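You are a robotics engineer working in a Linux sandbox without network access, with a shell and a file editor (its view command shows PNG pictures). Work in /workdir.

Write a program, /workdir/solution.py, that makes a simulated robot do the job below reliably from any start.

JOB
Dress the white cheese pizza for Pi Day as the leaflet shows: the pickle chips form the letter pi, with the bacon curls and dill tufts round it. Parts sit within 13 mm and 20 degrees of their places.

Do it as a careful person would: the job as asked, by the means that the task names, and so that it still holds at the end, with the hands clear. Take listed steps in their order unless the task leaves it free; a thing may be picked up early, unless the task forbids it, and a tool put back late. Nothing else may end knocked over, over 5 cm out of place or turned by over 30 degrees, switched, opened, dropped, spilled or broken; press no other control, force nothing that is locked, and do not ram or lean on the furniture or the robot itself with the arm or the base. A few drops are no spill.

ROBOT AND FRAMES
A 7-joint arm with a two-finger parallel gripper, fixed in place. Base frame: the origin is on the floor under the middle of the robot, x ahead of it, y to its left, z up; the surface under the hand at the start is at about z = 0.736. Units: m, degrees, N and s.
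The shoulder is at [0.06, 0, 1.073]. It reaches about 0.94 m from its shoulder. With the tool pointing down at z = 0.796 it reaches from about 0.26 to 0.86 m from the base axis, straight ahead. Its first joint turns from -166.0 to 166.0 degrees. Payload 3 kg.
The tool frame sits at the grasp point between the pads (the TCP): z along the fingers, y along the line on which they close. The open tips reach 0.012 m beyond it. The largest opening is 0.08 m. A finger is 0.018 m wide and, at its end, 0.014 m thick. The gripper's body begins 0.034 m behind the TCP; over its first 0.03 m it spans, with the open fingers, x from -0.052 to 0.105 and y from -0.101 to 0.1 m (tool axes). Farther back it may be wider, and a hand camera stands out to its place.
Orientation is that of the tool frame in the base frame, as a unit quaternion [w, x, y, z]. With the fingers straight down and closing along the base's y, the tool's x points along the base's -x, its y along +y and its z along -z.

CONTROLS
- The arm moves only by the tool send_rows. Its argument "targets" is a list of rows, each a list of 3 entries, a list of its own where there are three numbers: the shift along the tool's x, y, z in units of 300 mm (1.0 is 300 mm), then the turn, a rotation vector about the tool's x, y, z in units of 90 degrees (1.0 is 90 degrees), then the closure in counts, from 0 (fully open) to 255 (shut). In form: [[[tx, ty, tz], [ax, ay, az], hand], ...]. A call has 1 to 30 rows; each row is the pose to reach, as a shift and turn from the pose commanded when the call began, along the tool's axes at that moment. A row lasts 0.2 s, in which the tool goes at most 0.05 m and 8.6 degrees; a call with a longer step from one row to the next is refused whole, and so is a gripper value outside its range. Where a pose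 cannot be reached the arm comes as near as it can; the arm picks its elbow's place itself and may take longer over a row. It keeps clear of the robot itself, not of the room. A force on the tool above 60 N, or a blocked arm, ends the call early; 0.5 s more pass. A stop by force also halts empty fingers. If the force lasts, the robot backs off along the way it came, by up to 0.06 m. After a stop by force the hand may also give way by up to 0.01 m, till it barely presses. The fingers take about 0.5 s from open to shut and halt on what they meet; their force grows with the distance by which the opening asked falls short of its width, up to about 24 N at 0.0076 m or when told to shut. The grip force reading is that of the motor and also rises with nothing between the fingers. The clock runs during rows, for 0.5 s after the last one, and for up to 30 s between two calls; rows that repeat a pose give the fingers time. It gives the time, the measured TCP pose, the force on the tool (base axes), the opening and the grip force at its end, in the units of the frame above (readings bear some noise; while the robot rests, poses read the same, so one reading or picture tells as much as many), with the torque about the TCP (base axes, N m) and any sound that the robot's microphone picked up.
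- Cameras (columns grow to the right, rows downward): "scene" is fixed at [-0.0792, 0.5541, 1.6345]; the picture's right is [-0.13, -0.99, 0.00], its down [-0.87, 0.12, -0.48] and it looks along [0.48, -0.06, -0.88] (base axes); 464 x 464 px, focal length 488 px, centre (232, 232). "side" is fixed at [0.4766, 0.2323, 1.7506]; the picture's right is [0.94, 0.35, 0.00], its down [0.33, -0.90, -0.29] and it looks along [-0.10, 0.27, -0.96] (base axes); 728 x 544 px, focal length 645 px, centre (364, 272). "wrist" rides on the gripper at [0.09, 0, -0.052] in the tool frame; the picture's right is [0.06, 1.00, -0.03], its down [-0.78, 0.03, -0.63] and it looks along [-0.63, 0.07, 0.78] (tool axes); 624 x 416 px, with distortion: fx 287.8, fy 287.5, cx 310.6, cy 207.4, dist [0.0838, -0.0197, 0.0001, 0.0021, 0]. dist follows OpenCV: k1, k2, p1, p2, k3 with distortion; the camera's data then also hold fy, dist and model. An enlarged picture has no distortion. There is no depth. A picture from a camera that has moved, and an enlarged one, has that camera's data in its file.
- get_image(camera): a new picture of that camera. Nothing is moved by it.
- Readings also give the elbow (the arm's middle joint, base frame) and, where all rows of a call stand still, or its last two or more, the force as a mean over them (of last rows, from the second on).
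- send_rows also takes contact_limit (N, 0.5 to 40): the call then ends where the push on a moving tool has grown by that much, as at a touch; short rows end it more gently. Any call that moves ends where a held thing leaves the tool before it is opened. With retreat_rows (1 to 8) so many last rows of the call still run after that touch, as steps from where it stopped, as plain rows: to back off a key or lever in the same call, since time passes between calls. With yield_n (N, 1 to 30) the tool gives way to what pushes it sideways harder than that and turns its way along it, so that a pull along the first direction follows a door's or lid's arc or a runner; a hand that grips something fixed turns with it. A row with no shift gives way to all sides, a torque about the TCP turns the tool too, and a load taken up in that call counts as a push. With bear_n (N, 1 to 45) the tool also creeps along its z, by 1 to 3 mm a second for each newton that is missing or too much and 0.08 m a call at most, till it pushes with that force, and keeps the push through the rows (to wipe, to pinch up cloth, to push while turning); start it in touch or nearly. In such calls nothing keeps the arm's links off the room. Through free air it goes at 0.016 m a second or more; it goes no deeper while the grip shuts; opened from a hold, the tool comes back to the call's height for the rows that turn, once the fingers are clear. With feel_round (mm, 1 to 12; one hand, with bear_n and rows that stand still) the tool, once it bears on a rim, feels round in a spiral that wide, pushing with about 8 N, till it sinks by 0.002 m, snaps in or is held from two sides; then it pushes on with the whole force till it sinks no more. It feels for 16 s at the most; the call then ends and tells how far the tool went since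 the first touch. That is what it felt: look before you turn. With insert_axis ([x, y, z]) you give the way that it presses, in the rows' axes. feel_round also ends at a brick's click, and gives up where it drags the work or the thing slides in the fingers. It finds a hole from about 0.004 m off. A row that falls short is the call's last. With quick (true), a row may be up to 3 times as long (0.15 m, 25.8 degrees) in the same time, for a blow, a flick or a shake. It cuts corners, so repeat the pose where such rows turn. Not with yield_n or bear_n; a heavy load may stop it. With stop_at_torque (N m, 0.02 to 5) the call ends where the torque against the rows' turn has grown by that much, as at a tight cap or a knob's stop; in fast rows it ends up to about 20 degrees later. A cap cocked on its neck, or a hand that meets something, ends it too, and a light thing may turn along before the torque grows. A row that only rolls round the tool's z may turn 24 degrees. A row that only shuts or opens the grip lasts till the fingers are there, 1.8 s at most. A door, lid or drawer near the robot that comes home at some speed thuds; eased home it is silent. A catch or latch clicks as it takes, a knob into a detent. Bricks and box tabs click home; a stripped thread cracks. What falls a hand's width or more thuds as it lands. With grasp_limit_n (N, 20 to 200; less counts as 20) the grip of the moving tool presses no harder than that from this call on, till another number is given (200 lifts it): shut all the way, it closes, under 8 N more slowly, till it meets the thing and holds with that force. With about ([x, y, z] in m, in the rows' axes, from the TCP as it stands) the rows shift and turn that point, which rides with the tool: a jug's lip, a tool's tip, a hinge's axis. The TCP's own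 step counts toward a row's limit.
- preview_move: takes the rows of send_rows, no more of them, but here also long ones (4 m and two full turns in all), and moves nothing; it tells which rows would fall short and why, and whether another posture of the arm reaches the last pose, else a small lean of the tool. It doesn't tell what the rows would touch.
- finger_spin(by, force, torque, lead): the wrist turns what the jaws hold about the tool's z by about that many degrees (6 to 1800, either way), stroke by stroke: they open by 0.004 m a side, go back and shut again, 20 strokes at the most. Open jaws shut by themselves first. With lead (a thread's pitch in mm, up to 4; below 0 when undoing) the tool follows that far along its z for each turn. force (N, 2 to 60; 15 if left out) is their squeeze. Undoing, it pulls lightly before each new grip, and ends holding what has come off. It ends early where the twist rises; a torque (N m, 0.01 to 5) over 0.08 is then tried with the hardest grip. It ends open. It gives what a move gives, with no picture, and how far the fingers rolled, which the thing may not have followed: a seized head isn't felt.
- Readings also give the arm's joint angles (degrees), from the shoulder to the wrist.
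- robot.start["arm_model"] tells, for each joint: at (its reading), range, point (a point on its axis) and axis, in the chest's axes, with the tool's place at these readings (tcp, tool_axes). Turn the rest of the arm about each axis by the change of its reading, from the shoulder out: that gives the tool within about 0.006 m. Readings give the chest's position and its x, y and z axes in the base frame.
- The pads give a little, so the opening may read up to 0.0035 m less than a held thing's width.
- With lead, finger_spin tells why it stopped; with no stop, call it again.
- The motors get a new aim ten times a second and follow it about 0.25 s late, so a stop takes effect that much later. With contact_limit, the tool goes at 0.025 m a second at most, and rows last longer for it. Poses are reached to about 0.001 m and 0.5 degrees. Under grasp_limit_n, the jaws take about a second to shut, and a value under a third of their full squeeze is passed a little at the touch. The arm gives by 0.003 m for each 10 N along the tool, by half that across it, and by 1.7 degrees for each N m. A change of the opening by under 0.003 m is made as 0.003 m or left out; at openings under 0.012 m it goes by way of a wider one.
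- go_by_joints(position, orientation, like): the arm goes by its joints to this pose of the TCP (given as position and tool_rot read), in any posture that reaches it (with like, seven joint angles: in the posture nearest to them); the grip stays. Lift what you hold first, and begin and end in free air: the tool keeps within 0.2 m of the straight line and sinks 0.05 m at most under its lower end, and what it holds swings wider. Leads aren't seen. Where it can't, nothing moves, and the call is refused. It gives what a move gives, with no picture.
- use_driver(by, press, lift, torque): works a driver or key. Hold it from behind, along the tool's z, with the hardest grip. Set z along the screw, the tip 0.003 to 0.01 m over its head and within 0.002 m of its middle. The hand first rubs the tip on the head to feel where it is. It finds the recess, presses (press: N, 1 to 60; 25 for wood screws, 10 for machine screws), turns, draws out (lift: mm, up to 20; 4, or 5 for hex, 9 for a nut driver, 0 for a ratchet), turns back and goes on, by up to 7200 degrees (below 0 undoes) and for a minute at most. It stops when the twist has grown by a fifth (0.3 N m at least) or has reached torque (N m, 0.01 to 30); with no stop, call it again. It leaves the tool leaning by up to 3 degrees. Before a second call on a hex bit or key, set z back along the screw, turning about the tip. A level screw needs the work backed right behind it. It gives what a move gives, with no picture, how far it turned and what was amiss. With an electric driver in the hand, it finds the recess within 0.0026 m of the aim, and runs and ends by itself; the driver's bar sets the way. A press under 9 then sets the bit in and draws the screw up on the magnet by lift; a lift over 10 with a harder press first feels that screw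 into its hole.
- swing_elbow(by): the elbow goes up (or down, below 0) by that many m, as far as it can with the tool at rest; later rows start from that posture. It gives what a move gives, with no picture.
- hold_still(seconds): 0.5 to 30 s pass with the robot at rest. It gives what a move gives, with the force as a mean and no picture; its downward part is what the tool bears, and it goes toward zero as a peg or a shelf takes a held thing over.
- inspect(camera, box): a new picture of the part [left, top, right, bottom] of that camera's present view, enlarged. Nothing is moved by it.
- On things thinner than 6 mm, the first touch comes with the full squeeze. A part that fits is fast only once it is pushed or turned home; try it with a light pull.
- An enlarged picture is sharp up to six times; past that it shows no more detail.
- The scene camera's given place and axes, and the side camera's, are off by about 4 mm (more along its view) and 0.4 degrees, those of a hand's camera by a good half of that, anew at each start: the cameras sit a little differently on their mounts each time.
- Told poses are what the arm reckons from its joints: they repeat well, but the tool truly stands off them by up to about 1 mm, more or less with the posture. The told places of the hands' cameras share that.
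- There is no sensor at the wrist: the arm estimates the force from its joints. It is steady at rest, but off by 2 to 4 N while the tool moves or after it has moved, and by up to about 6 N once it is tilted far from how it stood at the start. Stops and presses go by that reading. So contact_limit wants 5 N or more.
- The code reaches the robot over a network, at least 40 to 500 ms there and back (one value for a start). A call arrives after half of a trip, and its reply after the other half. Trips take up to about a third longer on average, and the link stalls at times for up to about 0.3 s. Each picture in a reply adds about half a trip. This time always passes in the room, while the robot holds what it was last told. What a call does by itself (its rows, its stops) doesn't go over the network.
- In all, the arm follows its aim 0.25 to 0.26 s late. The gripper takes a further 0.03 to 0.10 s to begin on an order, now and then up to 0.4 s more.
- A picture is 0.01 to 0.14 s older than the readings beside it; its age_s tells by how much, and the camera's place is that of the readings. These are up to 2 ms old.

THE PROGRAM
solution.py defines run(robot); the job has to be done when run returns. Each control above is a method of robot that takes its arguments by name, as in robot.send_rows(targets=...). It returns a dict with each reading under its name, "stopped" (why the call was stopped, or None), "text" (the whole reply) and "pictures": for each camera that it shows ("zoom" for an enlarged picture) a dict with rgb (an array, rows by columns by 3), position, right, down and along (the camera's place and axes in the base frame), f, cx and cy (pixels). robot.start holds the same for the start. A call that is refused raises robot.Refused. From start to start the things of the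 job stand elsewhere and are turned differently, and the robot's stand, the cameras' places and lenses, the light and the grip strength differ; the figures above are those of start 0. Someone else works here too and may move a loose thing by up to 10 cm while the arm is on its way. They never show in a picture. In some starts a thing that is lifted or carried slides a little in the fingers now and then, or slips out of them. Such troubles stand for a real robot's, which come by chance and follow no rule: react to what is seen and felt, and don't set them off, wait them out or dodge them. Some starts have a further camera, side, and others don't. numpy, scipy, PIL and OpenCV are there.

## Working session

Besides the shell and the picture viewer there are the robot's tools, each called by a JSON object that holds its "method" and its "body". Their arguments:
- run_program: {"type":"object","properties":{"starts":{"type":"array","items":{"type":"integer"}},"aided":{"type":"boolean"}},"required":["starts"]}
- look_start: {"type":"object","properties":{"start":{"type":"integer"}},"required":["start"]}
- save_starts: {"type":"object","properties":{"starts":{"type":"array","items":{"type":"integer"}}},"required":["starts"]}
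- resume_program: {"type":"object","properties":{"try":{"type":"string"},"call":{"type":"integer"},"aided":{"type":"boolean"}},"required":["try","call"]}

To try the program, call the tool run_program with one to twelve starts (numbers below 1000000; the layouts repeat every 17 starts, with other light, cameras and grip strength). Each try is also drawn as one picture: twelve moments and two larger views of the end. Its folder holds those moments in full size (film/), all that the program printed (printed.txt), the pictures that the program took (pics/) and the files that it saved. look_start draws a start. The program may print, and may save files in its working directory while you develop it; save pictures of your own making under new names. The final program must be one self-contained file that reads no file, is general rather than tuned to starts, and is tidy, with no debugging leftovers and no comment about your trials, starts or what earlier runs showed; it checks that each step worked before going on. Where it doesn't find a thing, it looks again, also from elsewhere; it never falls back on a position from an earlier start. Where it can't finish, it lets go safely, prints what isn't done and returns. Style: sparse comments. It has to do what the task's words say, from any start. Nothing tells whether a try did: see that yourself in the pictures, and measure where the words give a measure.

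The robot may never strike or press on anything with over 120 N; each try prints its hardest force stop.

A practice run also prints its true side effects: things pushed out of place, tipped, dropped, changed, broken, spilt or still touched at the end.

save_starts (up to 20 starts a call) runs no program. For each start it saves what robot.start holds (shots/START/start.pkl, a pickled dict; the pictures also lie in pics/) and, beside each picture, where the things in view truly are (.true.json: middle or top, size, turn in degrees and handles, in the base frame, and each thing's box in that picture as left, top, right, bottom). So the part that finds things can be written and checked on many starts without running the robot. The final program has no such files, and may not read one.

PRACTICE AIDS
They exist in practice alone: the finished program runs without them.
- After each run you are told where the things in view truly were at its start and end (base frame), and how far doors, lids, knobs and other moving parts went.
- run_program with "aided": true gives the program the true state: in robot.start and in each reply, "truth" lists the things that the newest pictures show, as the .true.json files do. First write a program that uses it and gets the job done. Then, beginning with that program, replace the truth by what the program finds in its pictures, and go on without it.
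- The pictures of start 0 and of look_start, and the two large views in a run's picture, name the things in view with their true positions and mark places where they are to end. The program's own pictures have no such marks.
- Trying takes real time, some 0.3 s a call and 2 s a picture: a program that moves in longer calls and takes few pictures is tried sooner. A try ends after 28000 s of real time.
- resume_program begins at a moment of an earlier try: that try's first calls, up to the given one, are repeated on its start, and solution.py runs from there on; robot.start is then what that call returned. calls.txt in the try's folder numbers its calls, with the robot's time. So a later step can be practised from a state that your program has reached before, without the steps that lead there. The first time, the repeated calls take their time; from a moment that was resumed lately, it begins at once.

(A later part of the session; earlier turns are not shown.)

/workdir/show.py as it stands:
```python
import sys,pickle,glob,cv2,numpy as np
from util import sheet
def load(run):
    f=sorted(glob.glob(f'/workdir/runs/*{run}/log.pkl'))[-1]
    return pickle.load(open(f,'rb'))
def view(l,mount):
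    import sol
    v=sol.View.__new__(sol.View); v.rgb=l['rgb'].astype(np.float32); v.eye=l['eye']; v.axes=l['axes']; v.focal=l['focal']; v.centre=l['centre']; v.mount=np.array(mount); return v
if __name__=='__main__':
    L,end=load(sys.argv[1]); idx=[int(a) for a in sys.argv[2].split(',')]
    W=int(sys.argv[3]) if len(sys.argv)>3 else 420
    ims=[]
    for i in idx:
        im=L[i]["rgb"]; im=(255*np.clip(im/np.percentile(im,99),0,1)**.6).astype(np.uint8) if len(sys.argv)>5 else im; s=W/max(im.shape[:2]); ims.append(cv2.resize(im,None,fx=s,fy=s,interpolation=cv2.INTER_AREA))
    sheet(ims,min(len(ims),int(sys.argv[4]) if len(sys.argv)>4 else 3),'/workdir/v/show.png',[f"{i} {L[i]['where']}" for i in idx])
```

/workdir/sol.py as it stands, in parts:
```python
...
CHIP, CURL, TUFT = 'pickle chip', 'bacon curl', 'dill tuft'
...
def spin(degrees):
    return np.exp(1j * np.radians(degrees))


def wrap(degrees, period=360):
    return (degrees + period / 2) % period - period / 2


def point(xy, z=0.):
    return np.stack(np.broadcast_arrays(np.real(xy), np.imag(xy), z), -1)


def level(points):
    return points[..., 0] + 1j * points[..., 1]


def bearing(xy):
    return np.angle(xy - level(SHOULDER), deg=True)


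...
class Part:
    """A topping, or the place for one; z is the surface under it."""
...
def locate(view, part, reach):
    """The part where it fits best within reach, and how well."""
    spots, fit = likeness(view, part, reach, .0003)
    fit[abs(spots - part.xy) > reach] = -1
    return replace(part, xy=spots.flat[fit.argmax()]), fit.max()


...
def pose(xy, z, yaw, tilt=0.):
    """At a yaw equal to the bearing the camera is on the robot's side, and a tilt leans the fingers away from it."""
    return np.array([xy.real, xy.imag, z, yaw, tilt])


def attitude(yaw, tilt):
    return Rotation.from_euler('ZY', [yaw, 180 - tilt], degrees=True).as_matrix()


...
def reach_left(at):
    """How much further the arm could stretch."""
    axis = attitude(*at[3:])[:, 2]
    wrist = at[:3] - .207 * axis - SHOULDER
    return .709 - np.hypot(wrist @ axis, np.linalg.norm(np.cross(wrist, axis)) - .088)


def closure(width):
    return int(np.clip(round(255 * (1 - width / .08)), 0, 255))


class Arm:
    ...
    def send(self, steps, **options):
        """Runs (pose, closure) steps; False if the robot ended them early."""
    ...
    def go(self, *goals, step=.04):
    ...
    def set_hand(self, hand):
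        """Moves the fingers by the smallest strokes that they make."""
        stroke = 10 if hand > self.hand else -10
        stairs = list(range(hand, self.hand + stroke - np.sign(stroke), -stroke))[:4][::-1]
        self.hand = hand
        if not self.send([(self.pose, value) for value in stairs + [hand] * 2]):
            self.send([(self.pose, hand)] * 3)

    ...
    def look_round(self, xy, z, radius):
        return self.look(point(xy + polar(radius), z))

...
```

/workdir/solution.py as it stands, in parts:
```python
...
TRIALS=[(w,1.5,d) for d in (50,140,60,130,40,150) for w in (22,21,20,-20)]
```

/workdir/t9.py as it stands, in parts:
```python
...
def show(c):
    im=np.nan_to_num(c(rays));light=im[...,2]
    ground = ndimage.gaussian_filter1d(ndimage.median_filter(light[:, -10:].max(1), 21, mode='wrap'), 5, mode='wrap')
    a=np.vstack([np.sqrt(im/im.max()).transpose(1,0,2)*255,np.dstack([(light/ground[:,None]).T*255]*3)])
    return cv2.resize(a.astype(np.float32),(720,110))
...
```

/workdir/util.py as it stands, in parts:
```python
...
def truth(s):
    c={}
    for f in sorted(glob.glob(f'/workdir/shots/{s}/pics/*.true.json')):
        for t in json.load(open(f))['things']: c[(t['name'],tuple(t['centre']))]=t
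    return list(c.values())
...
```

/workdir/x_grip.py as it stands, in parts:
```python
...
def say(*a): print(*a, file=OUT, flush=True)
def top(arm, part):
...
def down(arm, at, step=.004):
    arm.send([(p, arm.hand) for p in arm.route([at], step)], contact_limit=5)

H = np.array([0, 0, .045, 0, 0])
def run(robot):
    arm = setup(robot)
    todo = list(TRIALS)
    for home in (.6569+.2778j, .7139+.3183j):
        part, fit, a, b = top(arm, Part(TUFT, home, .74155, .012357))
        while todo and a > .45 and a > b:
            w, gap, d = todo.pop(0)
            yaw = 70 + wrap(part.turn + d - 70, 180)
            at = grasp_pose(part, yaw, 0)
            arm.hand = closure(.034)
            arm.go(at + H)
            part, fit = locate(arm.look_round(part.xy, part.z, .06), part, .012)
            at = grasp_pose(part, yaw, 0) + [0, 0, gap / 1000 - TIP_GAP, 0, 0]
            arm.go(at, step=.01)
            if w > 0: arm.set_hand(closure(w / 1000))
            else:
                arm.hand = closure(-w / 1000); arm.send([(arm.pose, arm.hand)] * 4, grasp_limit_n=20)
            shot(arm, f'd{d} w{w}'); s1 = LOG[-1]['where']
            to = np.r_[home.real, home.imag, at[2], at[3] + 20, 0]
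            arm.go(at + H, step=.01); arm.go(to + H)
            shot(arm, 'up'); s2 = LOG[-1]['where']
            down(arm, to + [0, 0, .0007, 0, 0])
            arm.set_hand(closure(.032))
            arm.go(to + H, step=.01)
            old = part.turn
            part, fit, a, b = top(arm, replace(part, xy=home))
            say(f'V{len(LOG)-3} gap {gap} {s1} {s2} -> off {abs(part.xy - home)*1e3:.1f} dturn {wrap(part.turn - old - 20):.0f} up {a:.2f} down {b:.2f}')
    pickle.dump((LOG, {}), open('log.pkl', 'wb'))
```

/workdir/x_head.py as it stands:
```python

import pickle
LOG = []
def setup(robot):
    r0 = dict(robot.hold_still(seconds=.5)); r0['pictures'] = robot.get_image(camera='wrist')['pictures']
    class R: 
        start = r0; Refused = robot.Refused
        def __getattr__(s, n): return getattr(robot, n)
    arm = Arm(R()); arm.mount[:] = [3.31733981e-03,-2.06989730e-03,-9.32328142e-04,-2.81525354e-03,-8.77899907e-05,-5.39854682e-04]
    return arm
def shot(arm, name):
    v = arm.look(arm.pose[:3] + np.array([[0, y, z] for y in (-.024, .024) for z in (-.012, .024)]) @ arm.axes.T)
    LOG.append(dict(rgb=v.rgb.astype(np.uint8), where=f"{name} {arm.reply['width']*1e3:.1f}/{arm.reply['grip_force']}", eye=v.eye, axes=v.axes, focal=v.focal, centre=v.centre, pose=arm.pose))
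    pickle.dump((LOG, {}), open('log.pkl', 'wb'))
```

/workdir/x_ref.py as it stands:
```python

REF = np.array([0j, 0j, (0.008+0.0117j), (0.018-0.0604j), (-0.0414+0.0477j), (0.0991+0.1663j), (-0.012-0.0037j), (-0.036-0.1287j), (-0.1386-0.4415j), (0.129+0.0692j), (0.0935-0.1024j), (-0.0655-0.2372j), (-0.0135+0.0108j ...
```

```bash
cd /workdir && cat runs/025_start33/trace.txt
```

```text
V1 gap 1.5 d50 w22 22.3/0.0 up 22.3/0.1 -> off 2.0 dturn 4 up 0.70 down 0.33
V4 gap 1.5 d50 w21 21.8/4.2 up 21.8/4.3 -> off 2.6 dturn 1 up 0.69 down 0.34
V7 gap 1.5 d50 w20 21.8/9.1 up 21.8/9.0 -> off 2.7 dturn 12 up 0.69 down 0.33
V10 gap 1.5 d50 w-20 21.7/9.2 up 21.7/9.4 -> off 4.2 dturn 1 up 0.68 down 0.34
V13 gap 1.5 d140 w22 22.3/1.9 up 22.3/1.2 -> off 1.8 dturn -6 up 0.72 down 0.37
V16 gap 1.5 d140 w21 21.7/3.4 up 21.7/3.2 -> off 0.6 dturn -2 up 0.73 down 0.36
V19 gap 1.5 d140 w20 19.4/0.0 up 19.4/0.1 -> off 61.4 dturn -81 up 0.22 down 0.22
V23 gap 1.5 d140 w-20 21.6/7.3 up 21.6/7.1 -> off 0.9 dturn 1 up 0.61 down 0.36
V26 gap 1.5 d60 w22 22.1/0.2 up 22.1/0.3 -> off 1.3 dturn 1 up 0.69 down 0.36
V29 gap 1.5 d60 w21 22.0/5.0 up 22.0/4.4 -> off 2.3 dturn 0 up 0.60 down 0.33
V32 gap 1.5 d60 w20 22.2/11.3 up 22.2/10.8 -> off 1.8 dturn 5 up 0.66 down 0.35
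V35 gap 1.5 d60 w-20 21.5/8.9 up 21.5/8.2 -> off 0.9 dturn 0 up 0.68 down 0.38
V38 gap 1.5 d130 w22 22.0/0.3 up 22.0/0.0 -> off 1.2 dturn -4 up 0.60 down 0.41
V41 gap 1.5 d130 w21 21.8/5.0 up 21.8/5.4 -> off 2.2 dturn -2 up 0.74 down 0.40
V44 gap 1.5 d130 w20 19.7/0.4 up 19.7/0.2 -> off 2.1 dturn 82 up 0.38 down 0.33
```

```bash
cd /workdir && python - <<'E'
s=open('x_grip.py').read()
s=s.replace("    todo = list(TRIALS)","""    todo = list(TRIALS)
    for ang in CRUST:
        arm.hand = 240
        out = []
        for r in (95, 101, 107, 113, 119, 128, 140, 152, 160, 168, 176):
            at = pose(.4997 + .5112j + spin(ang) * r / 1000, .76275 + .012, wrap(ang - 45, 180) + 45)
            arm.go(at + H, at + H / 2)
            down(arm, at - [0, 0, .032, 0, 0], .001)
            out.append(f'{r}:{(arm.pose[2] - at[2]) * 1e3:.1f}')
            arm.go(at + H)
        say('crust', ang, *out)""")
open('x_grip.py','w').write(s)
E
(cat sol.py x_head.py x_ref.py x_grip.py; echo "CRUST=(235,180); TRIALS=[(21,g,d) for d in (55,45,65,135,145,38,72,125,152,30,118,160,22,110) for g in (1.5,.5,2.7)]") > solution.py
```

```text
(no output)
```

{"method": "resume_program", "body": {"try": "017_start33", "call": 279}}

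```text
start 33: the program ran to its end; ended at 1214 s after 479 calls; force stops 0; side effects: none; picture: runs/026_start33/film.png
truly, at the start (base frame, m): pickle chip middle [0.238, 0.563, 0.745], turned -24.0 degrees; pickle chip middle [0.189, 0.588, 0.745], turned -72.0 degrees; pickle chip middle [0.144, 0.614, 0.745], turned 168.0 degrees; pickle chip middle [0.101, 0.641, 0.745], turned -126.0 degrees; pickle chip middle [0.264, 0.61, 0.745], turned 113.0 degrees; pickle chip middle [0.219, 0.634, 0.745], turned -32.0 degrees; pickle chip middle [0.172, 0.66, 0.745], turned -10.0 degrees; pickle chip middle [0.126, 0.69, 0.745], turned 173.0 degrees; pickle chip middle [0.292, 0.656, 0.745], turned -128.0 degrees; pickle chip middle [0.246, 0.682, 0.745], turned 157.0 degrees; pickle chip middle [0.198, 0.706, 0.745], turned -29.0 degrees; pickle chip middle [0.152, 0.734, 0.745], turned -93.0 degrees; pickle chip middle [0.318, 0.701, 0.745], turned -156.0 degrees; bacon curl middle [0.622, 0.307, 0.748], turned 3.0 degrees; bacon curl middle [0.659, 0.348, 0.748], turned -53.0 degrees; bacon curl middle [0.731, 0.418, 0.748], turned 8.0 degrees
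truly, at the end (base frame, m): pickle chip middle [0.474, 0.56, 0.766], turned -7.0 degrees; pickle chip middle [0.473, 0.527, 0.766], turned -8.0 degrees; pickle chip middle [0.505, 0.555, 0.766], turned 174.0 degrees; pickle chip middle [0.538, 0.553, 0.766], turned 174.0 degrees; pickle chip middle [0.53, 0.52, 0.766], turned 172.0 degrees; pickle chip middle [0.443, 0.563, 0.766], turned -7.0 degrees; pickle chip middle [0.569, 0.547, 0.766], turned -6.0 degrees; pickle chip middle [0.468, 0.494, 0.766], turned 173.0 degrees; pickle chip middle [0.526, 0.489, 0.766], turned 176.0 degrees; pickle chip middle [0.526, 0.457, 0.766], turned 171.0 degrees; pickle chip middle [0.42, 0.541, 0.766], turned -7.0 degrees; pickle chip middle [0.456, 0.466, 0.766], turned 175.0 degrees; pickle chip middle [0.556, 0.442, 0.766], turned 170.0 degrees; bacon curl middle [0.427, 0.483, 0.769], turned -6.0 degrees; bacon curl middle [0.512, 0.592, 0.769], turned -5.0 degrees; bacon curl middle [0.577, 0.478, 0.769], turned -6.0 degrees
```

```bash
cd /workdir && cat runs/026_start33/trace.txt
```

```text
crust 235 95:-0.8 101:3.8 107:10.5 113:15.1 119:16.2 128:15.8 140:12.4 152:8.1 160:-15.7 168:-30.2 176:-30.4
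crust 180 95:-0.9 101:2.1 107:8.2 113:15.7 119:17.6 128:18.2 140:18.5 152:11.6 160:-15.7 168:-30.2 176:-30.2
V1 gap 1.5 d55 w21 21.9/4.7 up 21.8/4.3 -> off 4.3 dturn 0 up 0.69 down 0.33
V4 gap 0.5 d55 w21 21.8/4.5 up 21.8/3.9 -> off 3.4 dturn 1 up 0.68 down 0.35
V7 gap 2.7 d55 w21 21.8/3.6 up 21.8/4.0 -> off 5.0 dturn -1 up 0.72 down 0.33
V10 gap 1.5 d45 w21 21.7/2.3 up 21.7/2.8 -> off 1.8 dturn 3 up 0.69 down 0.32
V13 gap 0.5 d45 w21 21.3/44.7 up 21.1/43.1 -> off 0.3 dturn 0 up 0.73 down 0.36
V16 gap 2.7 d45 w21 21.7/3.3 up 21.7/3.3 -> off 0.9 dturn 2 up 0.72 down 0.37
V19 gap 1.5 d65 w21 22.0/4.5 up 22.0/4.6 -> off 1.5 dturn 1 up 0.75 down 0.36
V22 gap 0.5 d65 w21 21.5/2.0 up 21.5/2.0 -> off 5.8 dturn -1 up 0.74 down 0.37
V25 gap 2.7 d65 w21 21.8/4.9 up 21.8/5.7 -> off 3.0 dturn 0 up 0.72 down 0.32
V28 gap 1.5 d135 w21 21.7/2.6 up 21.6/1.6 -> off 0.7 dturn -1 up 0.70 down 0.30
V31 gap 0.5 d135 w21 21.6/4.9 up 21.6/4.1 -> off 3.7 dturn 0 up 0.71 down 0.33
V34 gap 2.7 d135 w21 21.7/3.7 up 21.7/3.1 -> off 0.9 dturn -1 up 0.70 down 0.35
V37 gap 1.5 d145 w21 18.4/31.2 up 18.5/31.6 -> off 2.6 dturn -7 up 0.67 down 0.34
V40 gap 0.5 d145 w21 21.7/2.6 up 21.8/3.1 -> off 1.6 dturn 0 up 0.70 down 0.32
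V43 gap 2.7 d145 w21 22.2/4.6 up 22.2/5.0 -> off 1.9 dturn 0 up 0.69 down 0.35
V46 gap 1.5 d38 w21 21.6/3.1 up 21.6/3.1 -> off 1.8 dturn 1 up 0.66 down 0.33
V49 gap 0.5 d38 w21 20.7/9.3 up 20.7/9.3 -> off 1.9 dturn 3 up 0.68 down 0.34
V52 gap 2.7 d38 w21 22.2/3.9 up 22.2/4.2 -> off 0.3 dturn 0 up 0.69 down 0.33
V55 gap 1.5 d72 w21 21.5/2.3 up 21.5/2.5 -> off 0.9 dturn 1 up 0.69 down 0.34
V58 gap 0.5 d72 w21 21.5/1.9 up 21.5/2.7 -> off 0.9 dturn 0 up 0.69 down 0.34
V61 gap 2.7 d72 w21 21.5/2.0 up 21.5/2.2 -> off 0.6 dturn 0 up 0.71 down 0.35
V64 gap 1.5 d125 w21 21.8/2.5 up 21.8/2.6 -> off 5.4 dturn 3 up 0.69 down 0.36
V67 gap 0.5 d125 w21 21.0/0.3 up 21.0/0.9 -> off 3.9 dturn -12 up 0.71 down 0.33
V70 gap 2.7 d125 w21 21.7/4.7 up 21.8/5.1 -> off 3.4 dturn 4 up 0.73 down 0.38
V73 gap 1.5 d152 w21 21.6/2.6 up 21.6/2.3 -> off 2.3 dturn 3 up 0.74 down 0.35
V76 gap 0.5 d152 w21 21.3/0.0 up 21.3/0.1 -> off 7.7 dturn -81 up 0.37 down 0.73
V80 gap 2.7 d152 w21 20.4/0.1 up 20.4/0.2 -> off 2.8 dturn 128 up 0.56 down 0.40
V83 gap 1.5 d30 w21 21.3/0.0 up 21.3/0.0 -> off 0.9 dturn -139 up 0.65 down 0.38
V86 gap 0.5 d30 w21 21.0/0.1 up 21.0/0.0 -> off 5.4 dturn -1 up 0.43 down 0.63
```

```bash
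cd /workdir && python - <<'E'
s=open('x_grip.py').read()
s=s.replace("    todo = list(TRIALS)","""    todo = list(TRIALS)
    for name, seq in STYLES:
        out = []
        for k in range(24):
            arm.send([(arm.pose, 148)] * 3)
            arm.send([(arm.pose, h) for h in seq], grasp_limit_n=20)
            out.append(f"{arm.reply['width']*1e3:.1f}")
        say(name, *out)
""",1)
open('x_grip.py','w').write(s)
E
(cat sol.py x_head.py x_ref.py x_grip.py; echo "CRUST=(); STYLES=[('stairs',[158,168,178,188,188,188]),('jump',[188]*3),('two',[168,168,168,188,188,188]),('slowstairs',[162,162,175,175,188,188,188])]; TRIALS=[(-21,g,d) for g,ds in ((4,(60,68,52,74)),(2.7,(76,80)),(5.3,(60,68,52,74)),(4,(80,44)),(6.6,(60,68,52,74)),(4,(135,128,85))) for d in ds]") > solution.py
```

```text
(no output)
```

{"method": "resume_program", "body": {"try": "017_start33", "call": 279}}

```text
start 33: the program ran to its end; ended at 1059 s after 395 calls; force stops 0; side effects: none; picture: runs/027_start33/film.png
truly, at the start (base frame, m): pickle chip middle [0.238, 0.563, 0.745], turned -24.0 degrees; pickle chip middle [0.189, 0.588, 0.745], turned -72.0 degrees; pickle chip middle [0.144, 0.614, 0.745], turned 168.0 degrees; pickle chip middle [0.101, 0.641, 0.745], turned -126.0 degrees; pickle chip middle [0.264, 0.61, 0.745], turned 113.0 degrees; pickle chip middle [0.219, 0.634, 0.745], turned -32.0 degrees; pickle chip middle [0.172, 0.66, 0.745], turned -10.0 degrees; pickle chip middle [0.126, 0.69, 0.745], turned 173.0 degrees; pickle chip middle [0.292, 0.656, 0.745], turned -128.0 degrees; pickle chip middle [0.246, 0.682, 0.745], turned 157.0 degrees; pickle chip middle [0.198, 0.706, 0.745], turned -29.0 degrees; pickle chip middle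 [0.152, 0.734, 0.745], turned -93.0 degrees; pickle chip middle [0.318, 0.701, 0.745], turned -156.0 degrees; bacon curl middle [0.622, 0.307, 0.748], turned 3.0 degrees; bacon curl middle [0.659, 0.348, 0.748], turned -53.0 degrees; bacon curl middle [0.731, 0.418, 0.748], turned 8.0 degrees
truly, at the end (base frame, m): pickle chip middle [0.474, 0.56, 0.766], turned -7.0 degrees; pickle chip middle [0.473, 0.527, 0.766], turned -8.0 degrees; pickle chip middle [0.505, 0.555, 0.766], turned 174.0 degrees; pickle chip middle [0.538, 0.553, 0.766], turned 174.0 degrees; pickle chip middle [0.53, 0.52, 0.766], turned 172.0 degrees; pickle chip middle [0.443, 0.563, 0.766], turned -7.0 degrees; pickle chip middle [0.569, 0.547, 0.766], turned -6.0 degrees; pickle chip middle [0.468, 0.494, 0.766], turned 173.0 degrees; pickle chip middle [0.526, 0.489, 0.766], turned 176.0 degrees; pickle chip middle [0.526, 0.457, 0.766], turned 171.0 degrees; pickle chip middle [0.42, 0.541, 0.766], turned -7.0 degrees; pickle chip middle [0.456, 0.466, 0.766], turned 175.0 degrees; pickle chip middle [0.555, 0.442, 0.766], turned 174.0 degrees; bacon curl middle [0.427, 0.483, 0.769], turned -6.0 degrees; bacon curl middle [0.512, 0.592, 0.769], turned -5.0 degrees; bacon curl middle [0.577, 0.478, 0.769], turned -6.0 degrees
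```

```bash
cd /workdir && cat runs/027_start33/trace.txt
```

```text
stairs 21.3 21.3 21.1 21.0 21.0 21.0 21.0 21.0 21.0 21.0 21.0 21.2 21.2 21.2 21.2 21.2 21.2 22.2 21.2 21.2 21.3 21.3 20.7 21.1
jump 21.0 20.8 20.8 20.8 20.6 21.5 21.5 21.3 21.3 21.3 21.3 21.3 21.3 20.6 21.5 21.5 21.5 21.5 21.3 20.6 20.6 20.9 20.8 20.8
two 22.8 22.8 20.1 21.1 21.1 22.1 20.4 21.5 21.5 21.3 22.1 21.0 20.1 21.0 20.2 21.5 21.5 20.4 21.5 21.5 21.5 21.3 21.3 21.3
slowstairs 21.3 21.3 21.3 21.3 21.3 21.3 21.3 21.3 21.3 21.3 21.3 21.3 21.3 21.3 21.3 21.3 21.3 21.3 21.3 21.3 21.3 21.3 21.3 21.3
V1 gap 4 d60 w-21 21.6/3.8 up 21.6/2.7 -> off 1.7 dturn 2 up 0.64 down 0.32
V4 gap 4 d68 w-21 21.0/0.3 up 21.0/0.0 -> off 6.1 dturn -42 up 0.68 down 0.33
V7 gap 4 d52 w-21 21.0/1.3 up 21.0/1.8 -> off 3.1 dturn 11 up 0.69 down 0.31
V10 gap 4 d74 w-21 21.3/3.6 up 21.3/3.9 -> off 2.7 dturn 1 up 0.71 down 0.35
V13 gap 2.7 d76 w-21 20.8/0.4 up 20.8/0.2 -> off 9.9 dturn -6 up 0.58 down 0.41
V16 gap 2.7 d80 w-21 21.0/0.0 up 21.0/0.1 -> off 27.0 dturn 151 up 0.38 down 0.74
V20 gap 5.3 d60 w-21 21.6/2.4 up 21.6/2.6 -> off 2.4 dturn -12 up 0.62 down 0.36
V23 gap 5.3 d68 w-21 21.7/3.7 up 21.7/2.4 -> off 2.2 dturn -1 up 0.66 down 0.39
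V26 gap 5.3 d52 w-21 21.8/5.8 up 21.8/5.7 -> off 4.9 dturn 2 up 0.57 down 0.36
V29 gap 5.3 d74 w-21 21.3/3.4 up 21.3/3.0 -> off 1.1 dturn 0 up 0.60 down 0.43
V32 gap 4 d80 w-21 19.4/1.5 up 19.4/0.9 -> off 2.7 dturn 7 up 0.67 down 0.38
V35 gap 4 d44 w-21 21.7/5.1 up 21.7/4.4 -> off 0.8 dturn 5 up 0.65 down 0.36
V38 gap 6.6 d60 w-21 21.6/2.8 up 21.6/2.2 -> off 2.1 dturn -2 up 0.67 down 0.42
V41 gap 6.6 d68 w-21 21.7/3.5 up 21.7/3.6 -> off 3.1 dturn -8 up 0.62 down 0.36
V44 gap 6.6 d52 w-21 21.8/6.5 up 21.9/5.8 -> off 6.3 dturn 3 up 0.42 down 0.31
```

```bash
cd /workdir && python - <<'E'
import numpy as np
from sol import *
from show import load
for run in ('025_start33','026_start33','027_start33'):
    L,_=load(run); out=[]
    for i,l in enumerate(L):
        if l['where'][0]=='d' and i+2<len(L):
            home=level(L[i+1]['pose']); yaw=L[i+1]['pose'][3]
            off=(L[i+2]['part']['xy']-home)*spin(-yaw)*1e3
            out.append(f"{l['where'].split()[0]} g{(l['pose'][2]-.75355)*1e3:.0f} y{yaw:.0f} ({off.real:.1f},{off.imag:.1f})")
    print(run,' | '.join(out))
E
python show.py 026_start33 1,7,10,16,19,22,25,55,2,8,11,17,20,23,26,56 235 8 g; cp v/show.png v/a.png; python show.py 027_start33 1,4,20,23,26,38,41,44,2,5,21,24,27,39,42,45 235 8 g; python -c "
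import cv2,numpy as np
cv2.imwrite('v/show.png',np.vstack([cv2.imread('v/a.png'),cv2.imread('v/show.png')]))"
```

```text
025_start33 d50 g1 y49 (-2.4,-0.5) | d50 g1 y73 (2.2,-1.0) | d50 g2 y93 (-2.6,1.9) | d50 g1 y126 (-4.2,1.5) | d140 g1 y57 (1.3,-0.8) | d140 g1 y71 (0.3,-0.3) | d140 g1 y89 (-17.7,58.8) | d140 g2 y91 (0.1,-0.3) | d60 g1 y32 (0.9,-0.1) | d60 g2 y53 (2.8,0.6) | d60 g2 y73 (0.8,-1.6) | d60 g2 y98 (-0.6,-0.9) | d130 g2 y8 (0.4,0.7) | d130 g2 y24 (-1.9,-1.8) | d130 g1 y42 (-1.6,-2.2)
026_start33 d55 g2 y54 (4.6,-0.6) | d55 g0 y74 (4.0,0.7) | d55 g2 y95 (-4.3,2.4) | d45 g1 y104 (-1.9,0.6) | d45 g0 y127 (0.5,-0.0) | d45 g2 y147 (-0.7,1.2) | d65 g1 y9 (0.6,-0.5) | d65 g0 y30 (-5.5,1.6) | d65 g2 y49 (-2.9,-0.9) | d135 g1 y139 (-0.0,1.1) | d135 g1 y158 (3.8,0.2) | d135 g3 y178 (1.3,0.5) | d145 g1 y27 (-1.9,-2.0) | d145 g0 y40 (-1.3,-1.0) | d145 g3 y60 (-1.4,0.7) | d38 g1 y153 (-2.4,-0.2) | d38 g1 y174 (-1.4,0.3) | d38 g3 y17 (0.4,-0.0) | d72 g1 y71 (0.2,0.9) | d72 g0 y92 (0.9,-0.1) | d72 g3 y112 (0.1,0.8) | d125 g2 y4 (5.7,0.4) | d125 g1 y28 (-3.3,3.1) | d125 g2 y36 (3.7,-0.2) | d152 g1 y87 (-2.1,-0.6) | d152 g0 y110 (-7.2,1.3) | d152 g3 y102 (0.2,2.8) | d30 g1 y128 (-1.1,0.5) | d30 g0 y9 (-5.3,1.1)
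027_start33 d60 g4 y59 (-1.8,0.5) | d68 g4 y89 (5.1,-3.6) | d52 g4 y51 (-1.7,-2.2) | d74 g3 y104 (-1.8,0.1) | d76 g2 y127 (-4.2,8.4) | d80 g3 y145 (6.7,26.4) | d60 g5 y11 (1.6,2.2) | d68 g5 y27 (1.6,-1.7) | d52 g5 y30 (-4.9,-0.9) | d74 g5 y74 (-0.8,-0.9) | d80 g4 y100 (0.2,2.6) | d44 g4 y90 (-0.7,-1.1) | d60 g6 y131 (1.7,1.5) | d68 g6 y158 (2.3,1.9) | d52 g7 y154 (-5.3,-2.8)
```

View /workdir/v/show.png

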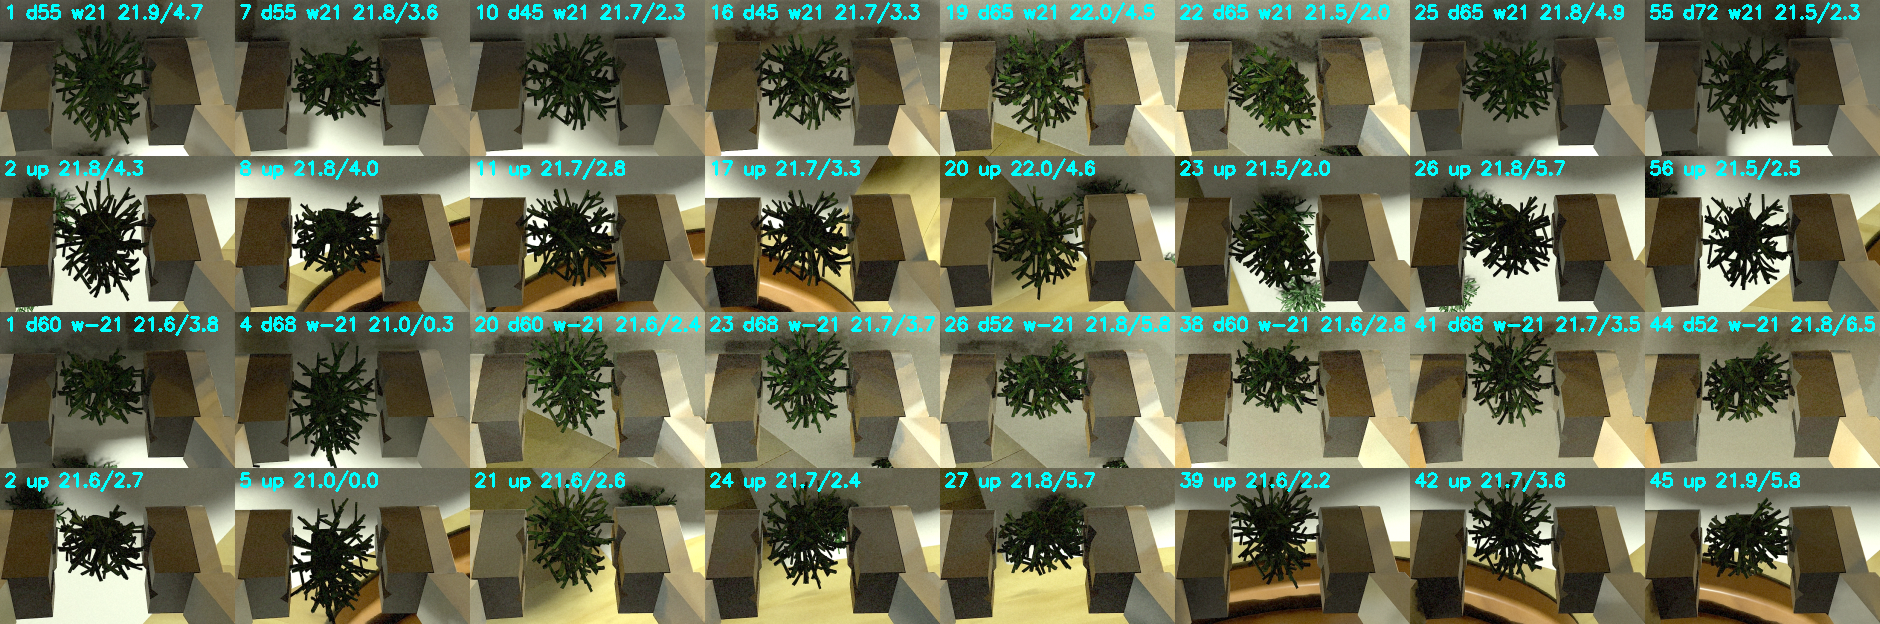

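```bash
cd /workdir && python - <<'E'
s=open('x_grip.py').read()
s=s.replace("down(arm, to + [0, 0, .0007, 0, 0])","down(arm, to + [0, 0, .0045, 0, 0])")
s=s.replace("if w > 0: arm.set_hand(closure(w / 1000))","""if w > 0:
                arm.hand = h = closure(w / 1000); arm.send([(arm.pose, h - k) for k in (26, 26, 13, 13, 0, 0, 0)], grasp_limit_n=20)""")
s=s.replace("arm.set_hand(closure(.032))","arm.hand -= 19; arm.send([(arm.pose, arm.hand)] * 3)")
s=s.replace("arm.hand = closure(.034)","arm.hand = closure(abs(w) / 1000) - 39")
s=s.replace("a > .45 and a > b","a > .40 and a > b")
open('x_grip.py','w').write(s)
E
(cat sol.py x_head.py x_ref.py x_grip.py; echo "CRUST=(); STYLES=[]; TRIALS=[(w,g,d) for g,ws in ((5,(21,-21)),(6,(21,-21)),(4,(20,-20)),(5,(21.7,-21.7)),(7.3,(21,)),(8.5,(21,))) for d in (48,42,54,60) for w in ws]") > solution.py
```

```text
(no output)
```

{"method": "resume_program", "body": {"try": "017_start33", "call": 279}}

```text
start 33: the program ran to its end; ended at 1186 s after 527 calls; force stops 0; side effects: none; picture: runs/028_start33/film.png
truly, at the start (base frame, m): pickle chip middle [0.238, 0.563, 0.745], turned -24.0 degrees; pickle chip middle [0.189, 0.588, 0.745], turned -72.0 degrees; pickle chip middle [0.144, 0.614, 0.745], turned 168.0 degrees; pickle chip middle [0.101, 0.641, 0.745], turned -126.0 degrees; pickle chip middle [0.264, 0.61, 0.745], turned 113.0 degrees; pickle chip middle [0.219, 0.634, 0.745], turned -32.0 degrees; pickle chip middle [0.172, 0.66, 0.745], turned -10.0 degrees; pickle chip middle [0.126, 0.69, 0.745], turned 173.0 degrees; pickle chip middle [0.292, 0.656, 0.745], turned -128.0 degrees; pickle chip middle [0.246, 0.682, 0.745], turned 157.0 degrees; pickle chip middle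 [0.198, 0.706, 0.745], turned -29.0 degrees; pickle chip middle [0.152, 0.734, 0.745], turned -93.0 degrees; pickle chip middle [0.318, 0.701, 0.745], turned -156.0 degrees; bacon curl middle [0.622, 0.307, 0.748], turned 3.0 degrees; bacon curl middle [0.659, 0.348, 0.748], turned -53.0 degrees; bacon curl middle [0.731, 0.418, 0.748], turned 8.0 degrees
truly, at the end (base frame, m): pickle chip middle [0.474, 0.56, 0.766], turned -7.0 degrees; pickle chip middle [0.473, 0.527, 0.766], turned -8.0 degrees; pickle chip middle [0.505, 0.555, 0.766], turned 174.0 degrees; pickle chip middle [0.538, 0.553, 0.766], turned 174.0 degrees; pickle chip middle [0.53, 0.52, 0.766], turned 172.0 degrees; pickle chip middle [0.443, 0.563, 0.766], turned -7.0 degrees; pickle chip middle [0.569, 0.547, 0.766], turned -6.0 degrees; pickle chip middle [0.468, 0.494, 0.766], turned 173.0 degrees; pickle chip middle [0.526, 0.489, 0.766], turned 176.0 degrees; pickle chip middle [0.526, 0.457, 0.766], turned 171.0 degrees; pickle chip middle [0.42, 0.541, 0.766], turned -7.0 degrees; pickle chip middle [0.456, 0.466, 0.766], turned 175.0 degrees; pickle chip middle [0.555, 0.442, 0.766], turned 174.0 degrees; bacon curl middle [0.427, 0.483, 0.769], turned -6.0 degrees; bacon curl middle [0.512, 0.592, 0.769], turned -5.0 degrees; bacon curl middle [0.577, 0.478, 0.769], turned -6.0 degrees
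```

```bash
cd /workdir && cat runs/028_start33/trace.txt | sed 's/ down.*//; s/gap/g/; s/-> //'
```

```text
V1 g 5 d48 w21 21.7/5.1 up 21.7/5.2 off 0.6 dturn 2 up 0.69
V4 g 5 d48 w-21 21.7/4.0 up 21.7/4.1 off 3.4 dturn 1 up 0.68
V7 g 5 d42 w21 21.7/4.9 up 21.7/4.9 off 0.7 dturn 0 up 0.71
V10 g 5 d42 w-21 21.8/6.2 up 21.8/5.1 off 1.7 dturn 1 up 0.70
V13 g 5 d54 w21 21.8/4.7 up 21.8/4.8 off 3.8 dturn 1 up 0.71
V16 g 5 d54 w-21 21.8/5.0 up 21.8/4.7 off 3.8 dturn 0 up 0.74
V19 g 5 d60 w21 21.7/2.8 up 21.7/2.1 off 5.5 dturn 0 up 0.76
V22 g 5 d60 w-21 21.7/3.2 up 21.7/3.1 off 3.8 dturn -1 up 0.71
V25 g 6 d48 w21 21.8/3.4 up 21.8/3.5 off 1.7 dturn 0 up 0.72
V28 g 6 d48 w-21 21.7/2.6 up 21.7/2.3 off 2.6 dturn 3 up 0.70
V31 g 6 d42 w21 21.7/4.6 up 21.7/4.6 off 2.1 dturn 0 up 0.69
V34 g 6 d42 w-21 21.7/4.3 up 21.7/4.2 off 2.6 dturn 5 up 0.70
V37 g 6 d54 w21 21.8/4.0 up 21.8/5.2 off 4.1 dturn 0 up 0.69
V40 g 6 d54 w-21 21.8/3.6 up 21.8/3.7 off 4.0 dturn 1 up 0.71
V43 g 6 d60 w21 21.5/3.8 up 21.5/3.4 off 5.1 dturn -6 up 0.68
V46 g 6 d60 w-21 21.7/2.4 up 21.7/2.4 off 4.8 dturn -2 up 0.66
V49 g 4 d48 w20 21.7/7.6 up 21.7/7.1 off 2.5 dturn 0 up 0.71
V52 g 4 d48 w-20 21.7/8.7 up 21.7/8.0 off 0.9 dturn 2 up 0.68
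V55 g 4 d42 w20 21.7/7.5 up 21.7/7.3 off 0.9 dturn 0 up 0.68
V58 g 4 d42 w-20 21.6/9.2 up 21.6/9.1 off 0.6 dturn 0 up 0.68
V61 g 4 d54 w20 21.7/9.2 up 21.7/9.4 off 2.8 dturn -3 up 0.71
V64 g 4 d54 w-20 21.7/9.4 up 21.7/9.7 off 2.2 dturn 1 up 0.70
V67 g 4 d60 w20 21.8/8.2 up 21.5/6.5 off 5.3 dturn -9 up 0.71
V70 g 4 d60 w-20 21.5/5.5 up 21.5/5.1 off 5.1 dturn -10 up 0.70
V73 g 5 d48 w21.7 22.0/0.0 up 22.0/0.0 off 0.9 dturn 2 up 0.72
V76 g 5 d48 w-21.7 21.8/0.6 up 21.8/0.6 off 3.0 dturn 2 up 0.73
V79 g 5 d42 w21.7 21.5/9.0 up 21.5/9.4 off 3.5 dturn -4 up 0.73
V82 g 5 d42 w-21.7 21.9/0.1 up 21.9/0.5 off 3.2 dturn 1 up 0.70
V85 g 5 d54 w21.7 21.9/0.4 up 21.9/0.3 off 4.0 dturn 0 up 0.70
V88 g 5 d54 w-21.7 20.5/0.0 up 20.5/0.3 off 4.5 dturn 6 up 0.71
V91 g 5 d60 w21.7 21.9/0.7 up 21.9/0.5 off 2.7 dturn 1 up 0.68
V94 g 5 d60 w-21.7 21.8/5.9 up 21.8/5.5 off 5.1 dturn 0 up 0.68
V97 g 7.3 d48 w21 21.7/3.6 up 21.7/3.8 off 2.7 dturn 1 up 0.71
V100 g 7.3 d42 w21 21.9/5.4 up 21.9/5.2 off 2.1 dturn 0 up 0.68
V103 g 7.3 d54 w21 21.8/3.5 up 21.8/3.5 off 4.5 dturn 1 up 0.71
V106 g 7.3 d60 w21 21.5/3.0 up 21.5/3.6 off 3.4 dturn -7 up 0.71
V109 g 8.5 d48 w21 21.8/3.8 up 20.9/0.0 off 3.3 dturn -19 up 0.70
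V112 g 8.5 d42 w21 21.8/4.1 up 21.8/4.9 off 2.2 dturn 0 up 0.70
V115 g 8.5 d54 w21 21.8/3.8 up 21.8/3.9 off 5.2 dturn 0 up 0.68
V118 g 8.5 d60 w21 21.6/3.5 up 21.6/2.8 off 2.6 dturn -1 up 0.69
```

```bash
cd /workdir && python - <<'E'
import util,numpy as np,glob,collections
from sol import *
D=collections.defaultdict(lambda:[[],[]])
for f in glob.glob('shots/*'):
    s=int(f.split('/')[1])
    for t in util.truth(s):
        D[s%17][t['name']!='pickle chip'].append(abs(complex(*t['centre'][:2])-.06))
for k in sorted(D): print(k,'chips',np.round([min(D[k][0]),max(D[k][0])],3),'curls',np.round(sorted(D[k][1])[-3:],3))
for phi in (0,20,35,50,65,80):
    out=[]
    for t in (0,10,20,27,33,38,45):
        ds=[d for d in np.arange(.7,.95,.002) if reach_left(pose(.06+d+0j,.7415+.017,180+phi,-t))>0]
        out.append(round(max(ds),3))
    print(phi,out)
E
```

```text
0 chips [0.616 0.777] curls [0.758 0.758 0.758]
1 chips [0.627 0.788] curls [0.719 0.719 0.719]
2 chips [0.635 0.791] curls [0.833 0.833 0.833]
3 chips [0.641 0.828] curls [0.794 0.794 0.794]
4 chips [0.662 0.843] curls [0.769 0.769 0.769]
5 chips [0.622 0.805] curls [0.837 0.837 0.837]
6 chips [0.564 0.756] curls [0.676 0.676 0.676]
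7 chips [0.608 0.789] curls [0.798 0.798 0.798]
8 chips [0.578 0.758] curls [0.729 0.729 0.729]
9 chips [0.558 0.728] curls [0.783 0.783 0.783]
10 chips [0.627 0.812] curls [0.851 0.851 0.851]
11 chips [0.616 0.812] curls [0.756 0.756 0.756]
12 chips [0.631 0.816] curls [0.7 0.7 0.7]
13 chips [0.563 0.747] curls [0.724 0.724 0.724]
14 chips [0.593 0.768] curls [0.85 0.85 0.85]
15 chips [0.603 0.804] curls [0.808 0.808 0.808]
16 chips [0.59  0.747] curls [0.791 0.791 0.791]
0 [np.float64(0.788), np.float64(0.82), np.float64(0.846), np.float64(0.86), np.float64(0.868), np.float64(0.874), np.float64(0.878)]
20 [np.float64(0.788), np.float64(0.818), np.float64(0.842), np.float64(0.856), np.float64(0.864), np.float64(0.87), np.float64(0.876)]
35 [np.float64(0.788), np.float64(0.814), np.float64(0.836), np.float64(0.848), np.float64(0.856), np.float64(0.862), np.float64(0.868)]
50 [np.float64(0.788), np.float64(0.808), np.float64(0.824), np.float64(0.834), np.float64(0.84), np.float64(0.844), np.float64(0.85)]
65 [np.float64(0.788), np.float64(0.8), np.float64(0.81), np.float64(0.816), np.float64(0.82), np.float64(0.822), np.float64(0.822)]
80 [np.float64(0.788), np.float64(0.792), np.float64(0.794), np.float64(0.794), np.float64(0.794), np.float64(0.792), np.float64(0.788)]
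```

```bash
cd /workdir && python - <<'E'
s=open('x_grip.py').read()
s=s[:s.index("def run(")]+'''
def gp(xy, z, gap, yaw, tilt):
    lean = spin(abs(tilt))
    tip = max(gap / 1000, .0015 + .009 * lean.imag)
    axis = attitude(yaw, tilt)[:, 2]
    return np.r_[point(xy, z + tip + .003 * lean.real) - .009 * axis, yaw, tilt]
def hov(at):
    axis = attitude(*at[3:])[:, 2]
    return at + np.r_[axis * .04 / axis[2], 0, 0]
def trial(arm, part, home, w, gap, yaw, tilt, change):
    arm.hand = closure(w / 1000) - 39
    arm.go(hov(gp(part.xy, part.z, gap, yaw, tilt)))
    part, fit = locate(arm.look_round(part.xy, part.z, .06), part, .012)
    at = gp(part.xy, part.z, gap, yaw, tilt)
    arm.go(at, step=.01)
    arm.hand += 39; arm.send([(arm.pose, arm.hand - k) for k in (26, 26, 13, 13, 0, 0, 0)], grasp_limit_n=20)
    shot(arm, f'd{(yaw - part.turn) % 360:.0f} t{tilt} w{w}'); s1 = LOG[-1]['where']
    to = gp(home, part.z, gap, yaw + change, tilt)
    arm.go(hov(at), step=.01); arm.go(hov(to))
    shot(arm, 'up'); s2 = LOG[-1]['where']
    down(arm, to + [0, 0, .001, 0, 0])
    arm.hand -= 26; arm.send([(arm.pose, arm.hand + k) for k in (13, 13, 0, 0, 0)])
    arm.go(hov(to), step=.01)
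    old = part.turn
    part, fit, a, b = top(arm, replace(part, xy=home))
    say(f'V{len(LOG)-3} g{gap} {s1} {s2} off {abs(part.xy - home)*1e3:.1f} dturn {wrap(part.turn - old - change):.0f} up {a:.2f}')
    return part, a > .42 and a > b
def run(robot):
    arm = setup(robot)
    todo = list(TRIALS)
    for home in (.6569+.2778j, .7139+.3183j):
        part, fit, a, b = top(arm, Part(TUFT, home, .74155, .012357))
        ok = True
        while todo and ok:
            w, gap, d, tilt = todo[0]
            need = wrap(bearing(home) + 150 - part.turn - d)
            if tilt and abs(need) > 30:
                change = np.clip(need, -85, 85)
                mid = bearing(home) + 45 - change / 2
                part, ok = trial(arm, part, home, 20.8, 5.5, mid + wrap(part.turn + 46 - mid, 180), 0, change)
                continue
            todo.pop(0)
            yaw = bearing(home) + 150 - need if tilt else 70 + wrap(part.turn + d - 70, 180)
            part, ok = trial(arm, part, home, w, gap, yaw, tilt, 12 * np.sign(need + .01))
    pickle.dump((LOG, {}), open('log.pkl', 'wb'))
'''
open('x_grip.py','w').write(s)
E
(cat sol.py x_head.py x_ref.py x_grip.py; echo "TRIALS=[(20.8,5.5,d+s,t) for s in (0,180) for t in (-18,-28,-38) for d in (40,50,62)]+[(21,5.5,d,0) for d in (135,128,142)]+[(21,5.5,d+s,t) for s in (180,0) for t in (-18,-28,-38) for d in (135,128,142)]") > solution.py
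```

```text
(no output)
```

{"method": "resume_program", "body": {"try": "017_start33", "call": 279}}

```text
start 33: the program ran to its end; ended at 1452 s after 604 calls; force stops 0; side effects: none; picture: runs/029_start33/film.png
truly, at the start (base frame, m): pickle chip middle [0.238, 0.563, 0.745], turned -24.0 degrees; pickle chip middle [0.189, 0.588, 0.745], turned -72.0 degrees; pickle chip middle [0.144, 0.614, 0.745], turned 168.0 degrees; pickle chip middle [0.101, 0.641, 0.745], turned -126.0 degrees; pickle chip middle [0.264, 0.61, 0.745], turned 113.0 degrees; pickle chip middle [0.219, 0.634, 0.745], turned -32.0 degrees; pickle chip middle [0.172, 0.66, 0.745], turned -10.0 degrees; pickle chip middle [0.126, 0.69, 0.745], turned 173.0 degrees; pickle chip middle [0.292, 0.656, 0.745], turned -128.0 degrees; pickle chip middle [0.246, 0.682, 0.745], turned 157.0 degrees; pickle chip middle [0.198, 0.706, 0.745], turned -29.0 degrees; pickle chip middle [0.152, 0.734, 0.745], turned -93.0 degrees; pickle chip middle [0.318, 0.701, 0.745], turned -156.0 degrees; bacon curl middle [0.622, 0.307, 0.748], turned 3.0 degrees; bacon curl middle [0.659, 0.348, 0.748], turned -53.0 degrees; bacon curl middle [0.731, 0.418, 0.748], turned 8.0 degrees
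truly, at the end (base frame, m): pickle chip middle [0.474, 0.56, 0.766], turned -7.0 degrees; pickle chip middle [0.473, 0.527, 0.766], turned -8.0 degrees; pickle chip middle [0.505, 0.555, 0.766], turned 174.0 degrees; pickle chip middle [0.538, 0.553, 0.766], turned 174.0 degrees; pickle chip middle [0.53, 0.52, 0.766], turned 172.0 degrees; pickle chip middle [0.443, 0.563, 0.766], turned -7.0 degrees; pickle chip middle [0.569, 0.547, 0.766], turned -6.0 degrees; pickle chip middle [0.468, 0.494, 0.766], turned 173.0 degrees; pickle chip middle [0.526, 0.489, 0.766], turned 176.0 degrees; pickle chip middle [0.526, 0.457, 0.766], turned 171.0 degrees; pickle chip middle [0.42, 0.541, 0.766], turned -7.0 degrees; pickle chip middle [0.456, 0.466, 0.766], turned 175.0 degrees; pickle chip middle [0.555, 0.442, 0.766], turned 174.0 degrees; bacon curl middle [0.427, 0.483, 0.769], turned -6.0 degrees; bacon curl middle [0.512, 0.592, 0.769], turned -5.0 degrees; bacon curl middle [0.577, 0.478, 0.769], turned -6.0 degrees
```

```bash
cd /workdir && cat runs/029_start33/trace.txt
```

```text
V1 g5.5 d40 t-18 w20.8 21.8/7.1 up 21.8/6.8 off 0.8 dturn 1 up 0.71
V4 g5.5 d50 t-18 w20.8 21.8/4.7 up 21.8/4.8 off 3.9 dturn 1 up 0.70
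V7 g5.5 d62 t-18 w20.8 21.6/4.1 up 21.6/4.3 off 0.3 dturn -4 up 0.70
V10 g5.5 d40 t-28 w20.8 21.9/5.0 up 21.9/4.9 off 1.8 dturn -2 up 0.69
V13 g5.5 d50 t-28 w20.8 21.8/5.2 up 21.8/5.1 off 2.5 dturn 0 up 0.69
V16 g5.5 d62 t-28 w20.8 20.7/43.1 up 20.7/42.8 off 0.3 dturn -14 up 0.70
V19 g5.5 d226 t0 w20.8 21.6/4.8 up 21.6/5.1 off 0.7 dturn 2 up 0.72
V22 g5.5 d40 t-38 w20.8 21.7/5.4 up 21.6/4.2 off 1.2 dturn -2 up 0.69
V25 g5.5 d50 t-38 w20.8 21.7/4.7 up 21.7/4.9 off 4.9 dturn -2 up 0.68
V28 g5.5 d62 t-38 w20.8 21.5/4.9 up 21.5/4.1 off 2.8 dturn -11 up 0.72
V31 g5.5 d46 t0 w20.8 21.6/6.0 up 21.6/6.4 off 1.8 dturn 3 up 0.72
V34 g5.5 d46 t0 w20.8 21.6/4.9 up 21.6/4.3 off 0.9 dturn 1 up 0.75
V37 g5.5 d220 t-18 w20.8 21.9/5.0 up 21.9/5.9 off 1.1 dturn 0 up 0.74
V40 g5.5 d230 t-18 w20.8 21.7/4.0 up 21.7/4.5 off 2.6 dturn 2 up 0.75
V43 g5.5 d242 t-18 w20.8 21.5/3.6 up 21.5/3.9 off 1.5 dturn -3 up 0.75
V46 g5.5 d220 t-28 w20.8 21.9/4.8 up 21.9/3.9 off 3.7 dturn -7 up 0.74
V49 g5.5 d230 t-28 w20.8 21.7/5.1 up 21.7/4.4 off 2.7 dturn 2 up 0.74
V52 g5.5 d242 t-28 w20.8 21.5/5.2 up 21.5/4.7 off 3.3 dturn -3 up 0.74
V55 g5.5 d46 t0 w20.8 21.6/4.3 up 21.6/4.4 off 2.2 dturn 1 up 0.71
V58 g5.5 d220 t-38 w20.8 21.5/3.2 up 21.5/3.1 off 1.8 dturn -1 up 0.76
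V61 g5.5 d230 t-38 w20.8 21.8/4.6 up 21.8/4.4 off 3.4 dturn -1 up 0.75
V64 g5.5 d242 t-38 w20.8 21.6/4.0 up 21.6/3.9 off 2.3 dturn -6 up 0.73
V67 g5.5 d135 t0 w21 21.7/4.4 up 21.7/4.2 off 0.8 dturn -3 up 0.75
V70 g5.5 d128 t0 w21 21.8/3.3 up 21.8/3.1 off 4.0 dturn -1 up 0.73
V73 g5.5 d142 t0 w21 22.1/5.7 up 21.5/2.3 off 2.5 dturn 2 up 0.73
V76 g5.5 d226 t0 w20.8 21.7/4.9 up 21.7/5.1 off 2.7 dturn 3 up 0.70
V79 g5.5 d315 t-18 w21 21.6/3.8 up 21.6/3.5 off 1.1 dturn -1 up 0.71
V82 g5.5 d308 t-18 w21 21.7/4.9 up 21.7/5.2 off 1.9 dturn -3 up 0.71
V85 g5.5 d322 t-18 w21 21.5/1.9 up 21.5/2.1 off 1.8 dturn 3 up 0.69
V88 g5.5 d315 t-28 w21 21.7/3.4 up 21.7/3.4 off 2.4 dturn -2 up 0.71
V91 g5.5 d308 t-28 w21 21.8/5.1 up 21.8/4.6 off 1.1 dturn -12 up 0.69
V94 g5.5 d322 t-28 w21 21.7/3.1 up 21.7/3.0 off 0.8 dturn 2 up 0.69
V97 g5.5 d315 t-38 w21 21.7/2.6 up 21.7/3.0 off 1.6 dturn -2 up 0.70
V100 g5.5 d308 t-38 w21 21.8/3.2 up 21.8/2.9 off 2.7 dturn -1 up 0.73
V103 g5.5 d322 t-38 w21 22.1/5.5 up 22.1/5.2 off 1.5 dturn -1 up 0.71
V106 g5.5 d226 t0 w20.8 21.7/3.9 up 21.7/3.9 off 1.8 dturn 0 up 0.75
V109 g5.5 d46 t0 w20.8 21.6/4.7 up 21.6/4.6 off 2.1 dturn 0 up 0.71
V112 g5.5 d135 t-18 w21 21.3/44.5 up 21.3/44.3 off 0.4 dturn -4 up 0.73
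V115 g5.5 d128 t-18 w21 21.8/3.7 up 21.8/3.9 off 3.3 dturn 0 up 0.71
V118 g5.5 d142 t-18 w21 21.6/3.0 up 21.6/3.1 off 0.8 dturn -1 up 0.73
V121 g5.5 d135 t-28 w21 21.3/43.2 up 21.3/43.7 off 1.1 dturn -4 up 0.72
V124 g5.5 d128 t-28 w21 21.8/3.6 up 21.8/3.6 off 1.2 dturn -6 up 0.71
V127 g5.5 d142 t-28 w21 21.5/1.8 up 21.5/1.2 off 2.0 dturn 2 up 0.72
V130 g5.5 d135 t-38 w21 21.3/44.0 up 21.3/44.4 off 0.9 dturn -2 up 0.71
V133 g5.5 d128 t-38 w21 21.8/4.7 up 21.8/4.8 off 4.3 dturn 0 up 0.72
V136 g5.5 d142 t-38 w21 21.5/1.5 up 21.5/2.3 off 2.7 dturn 1 up 0.71
```

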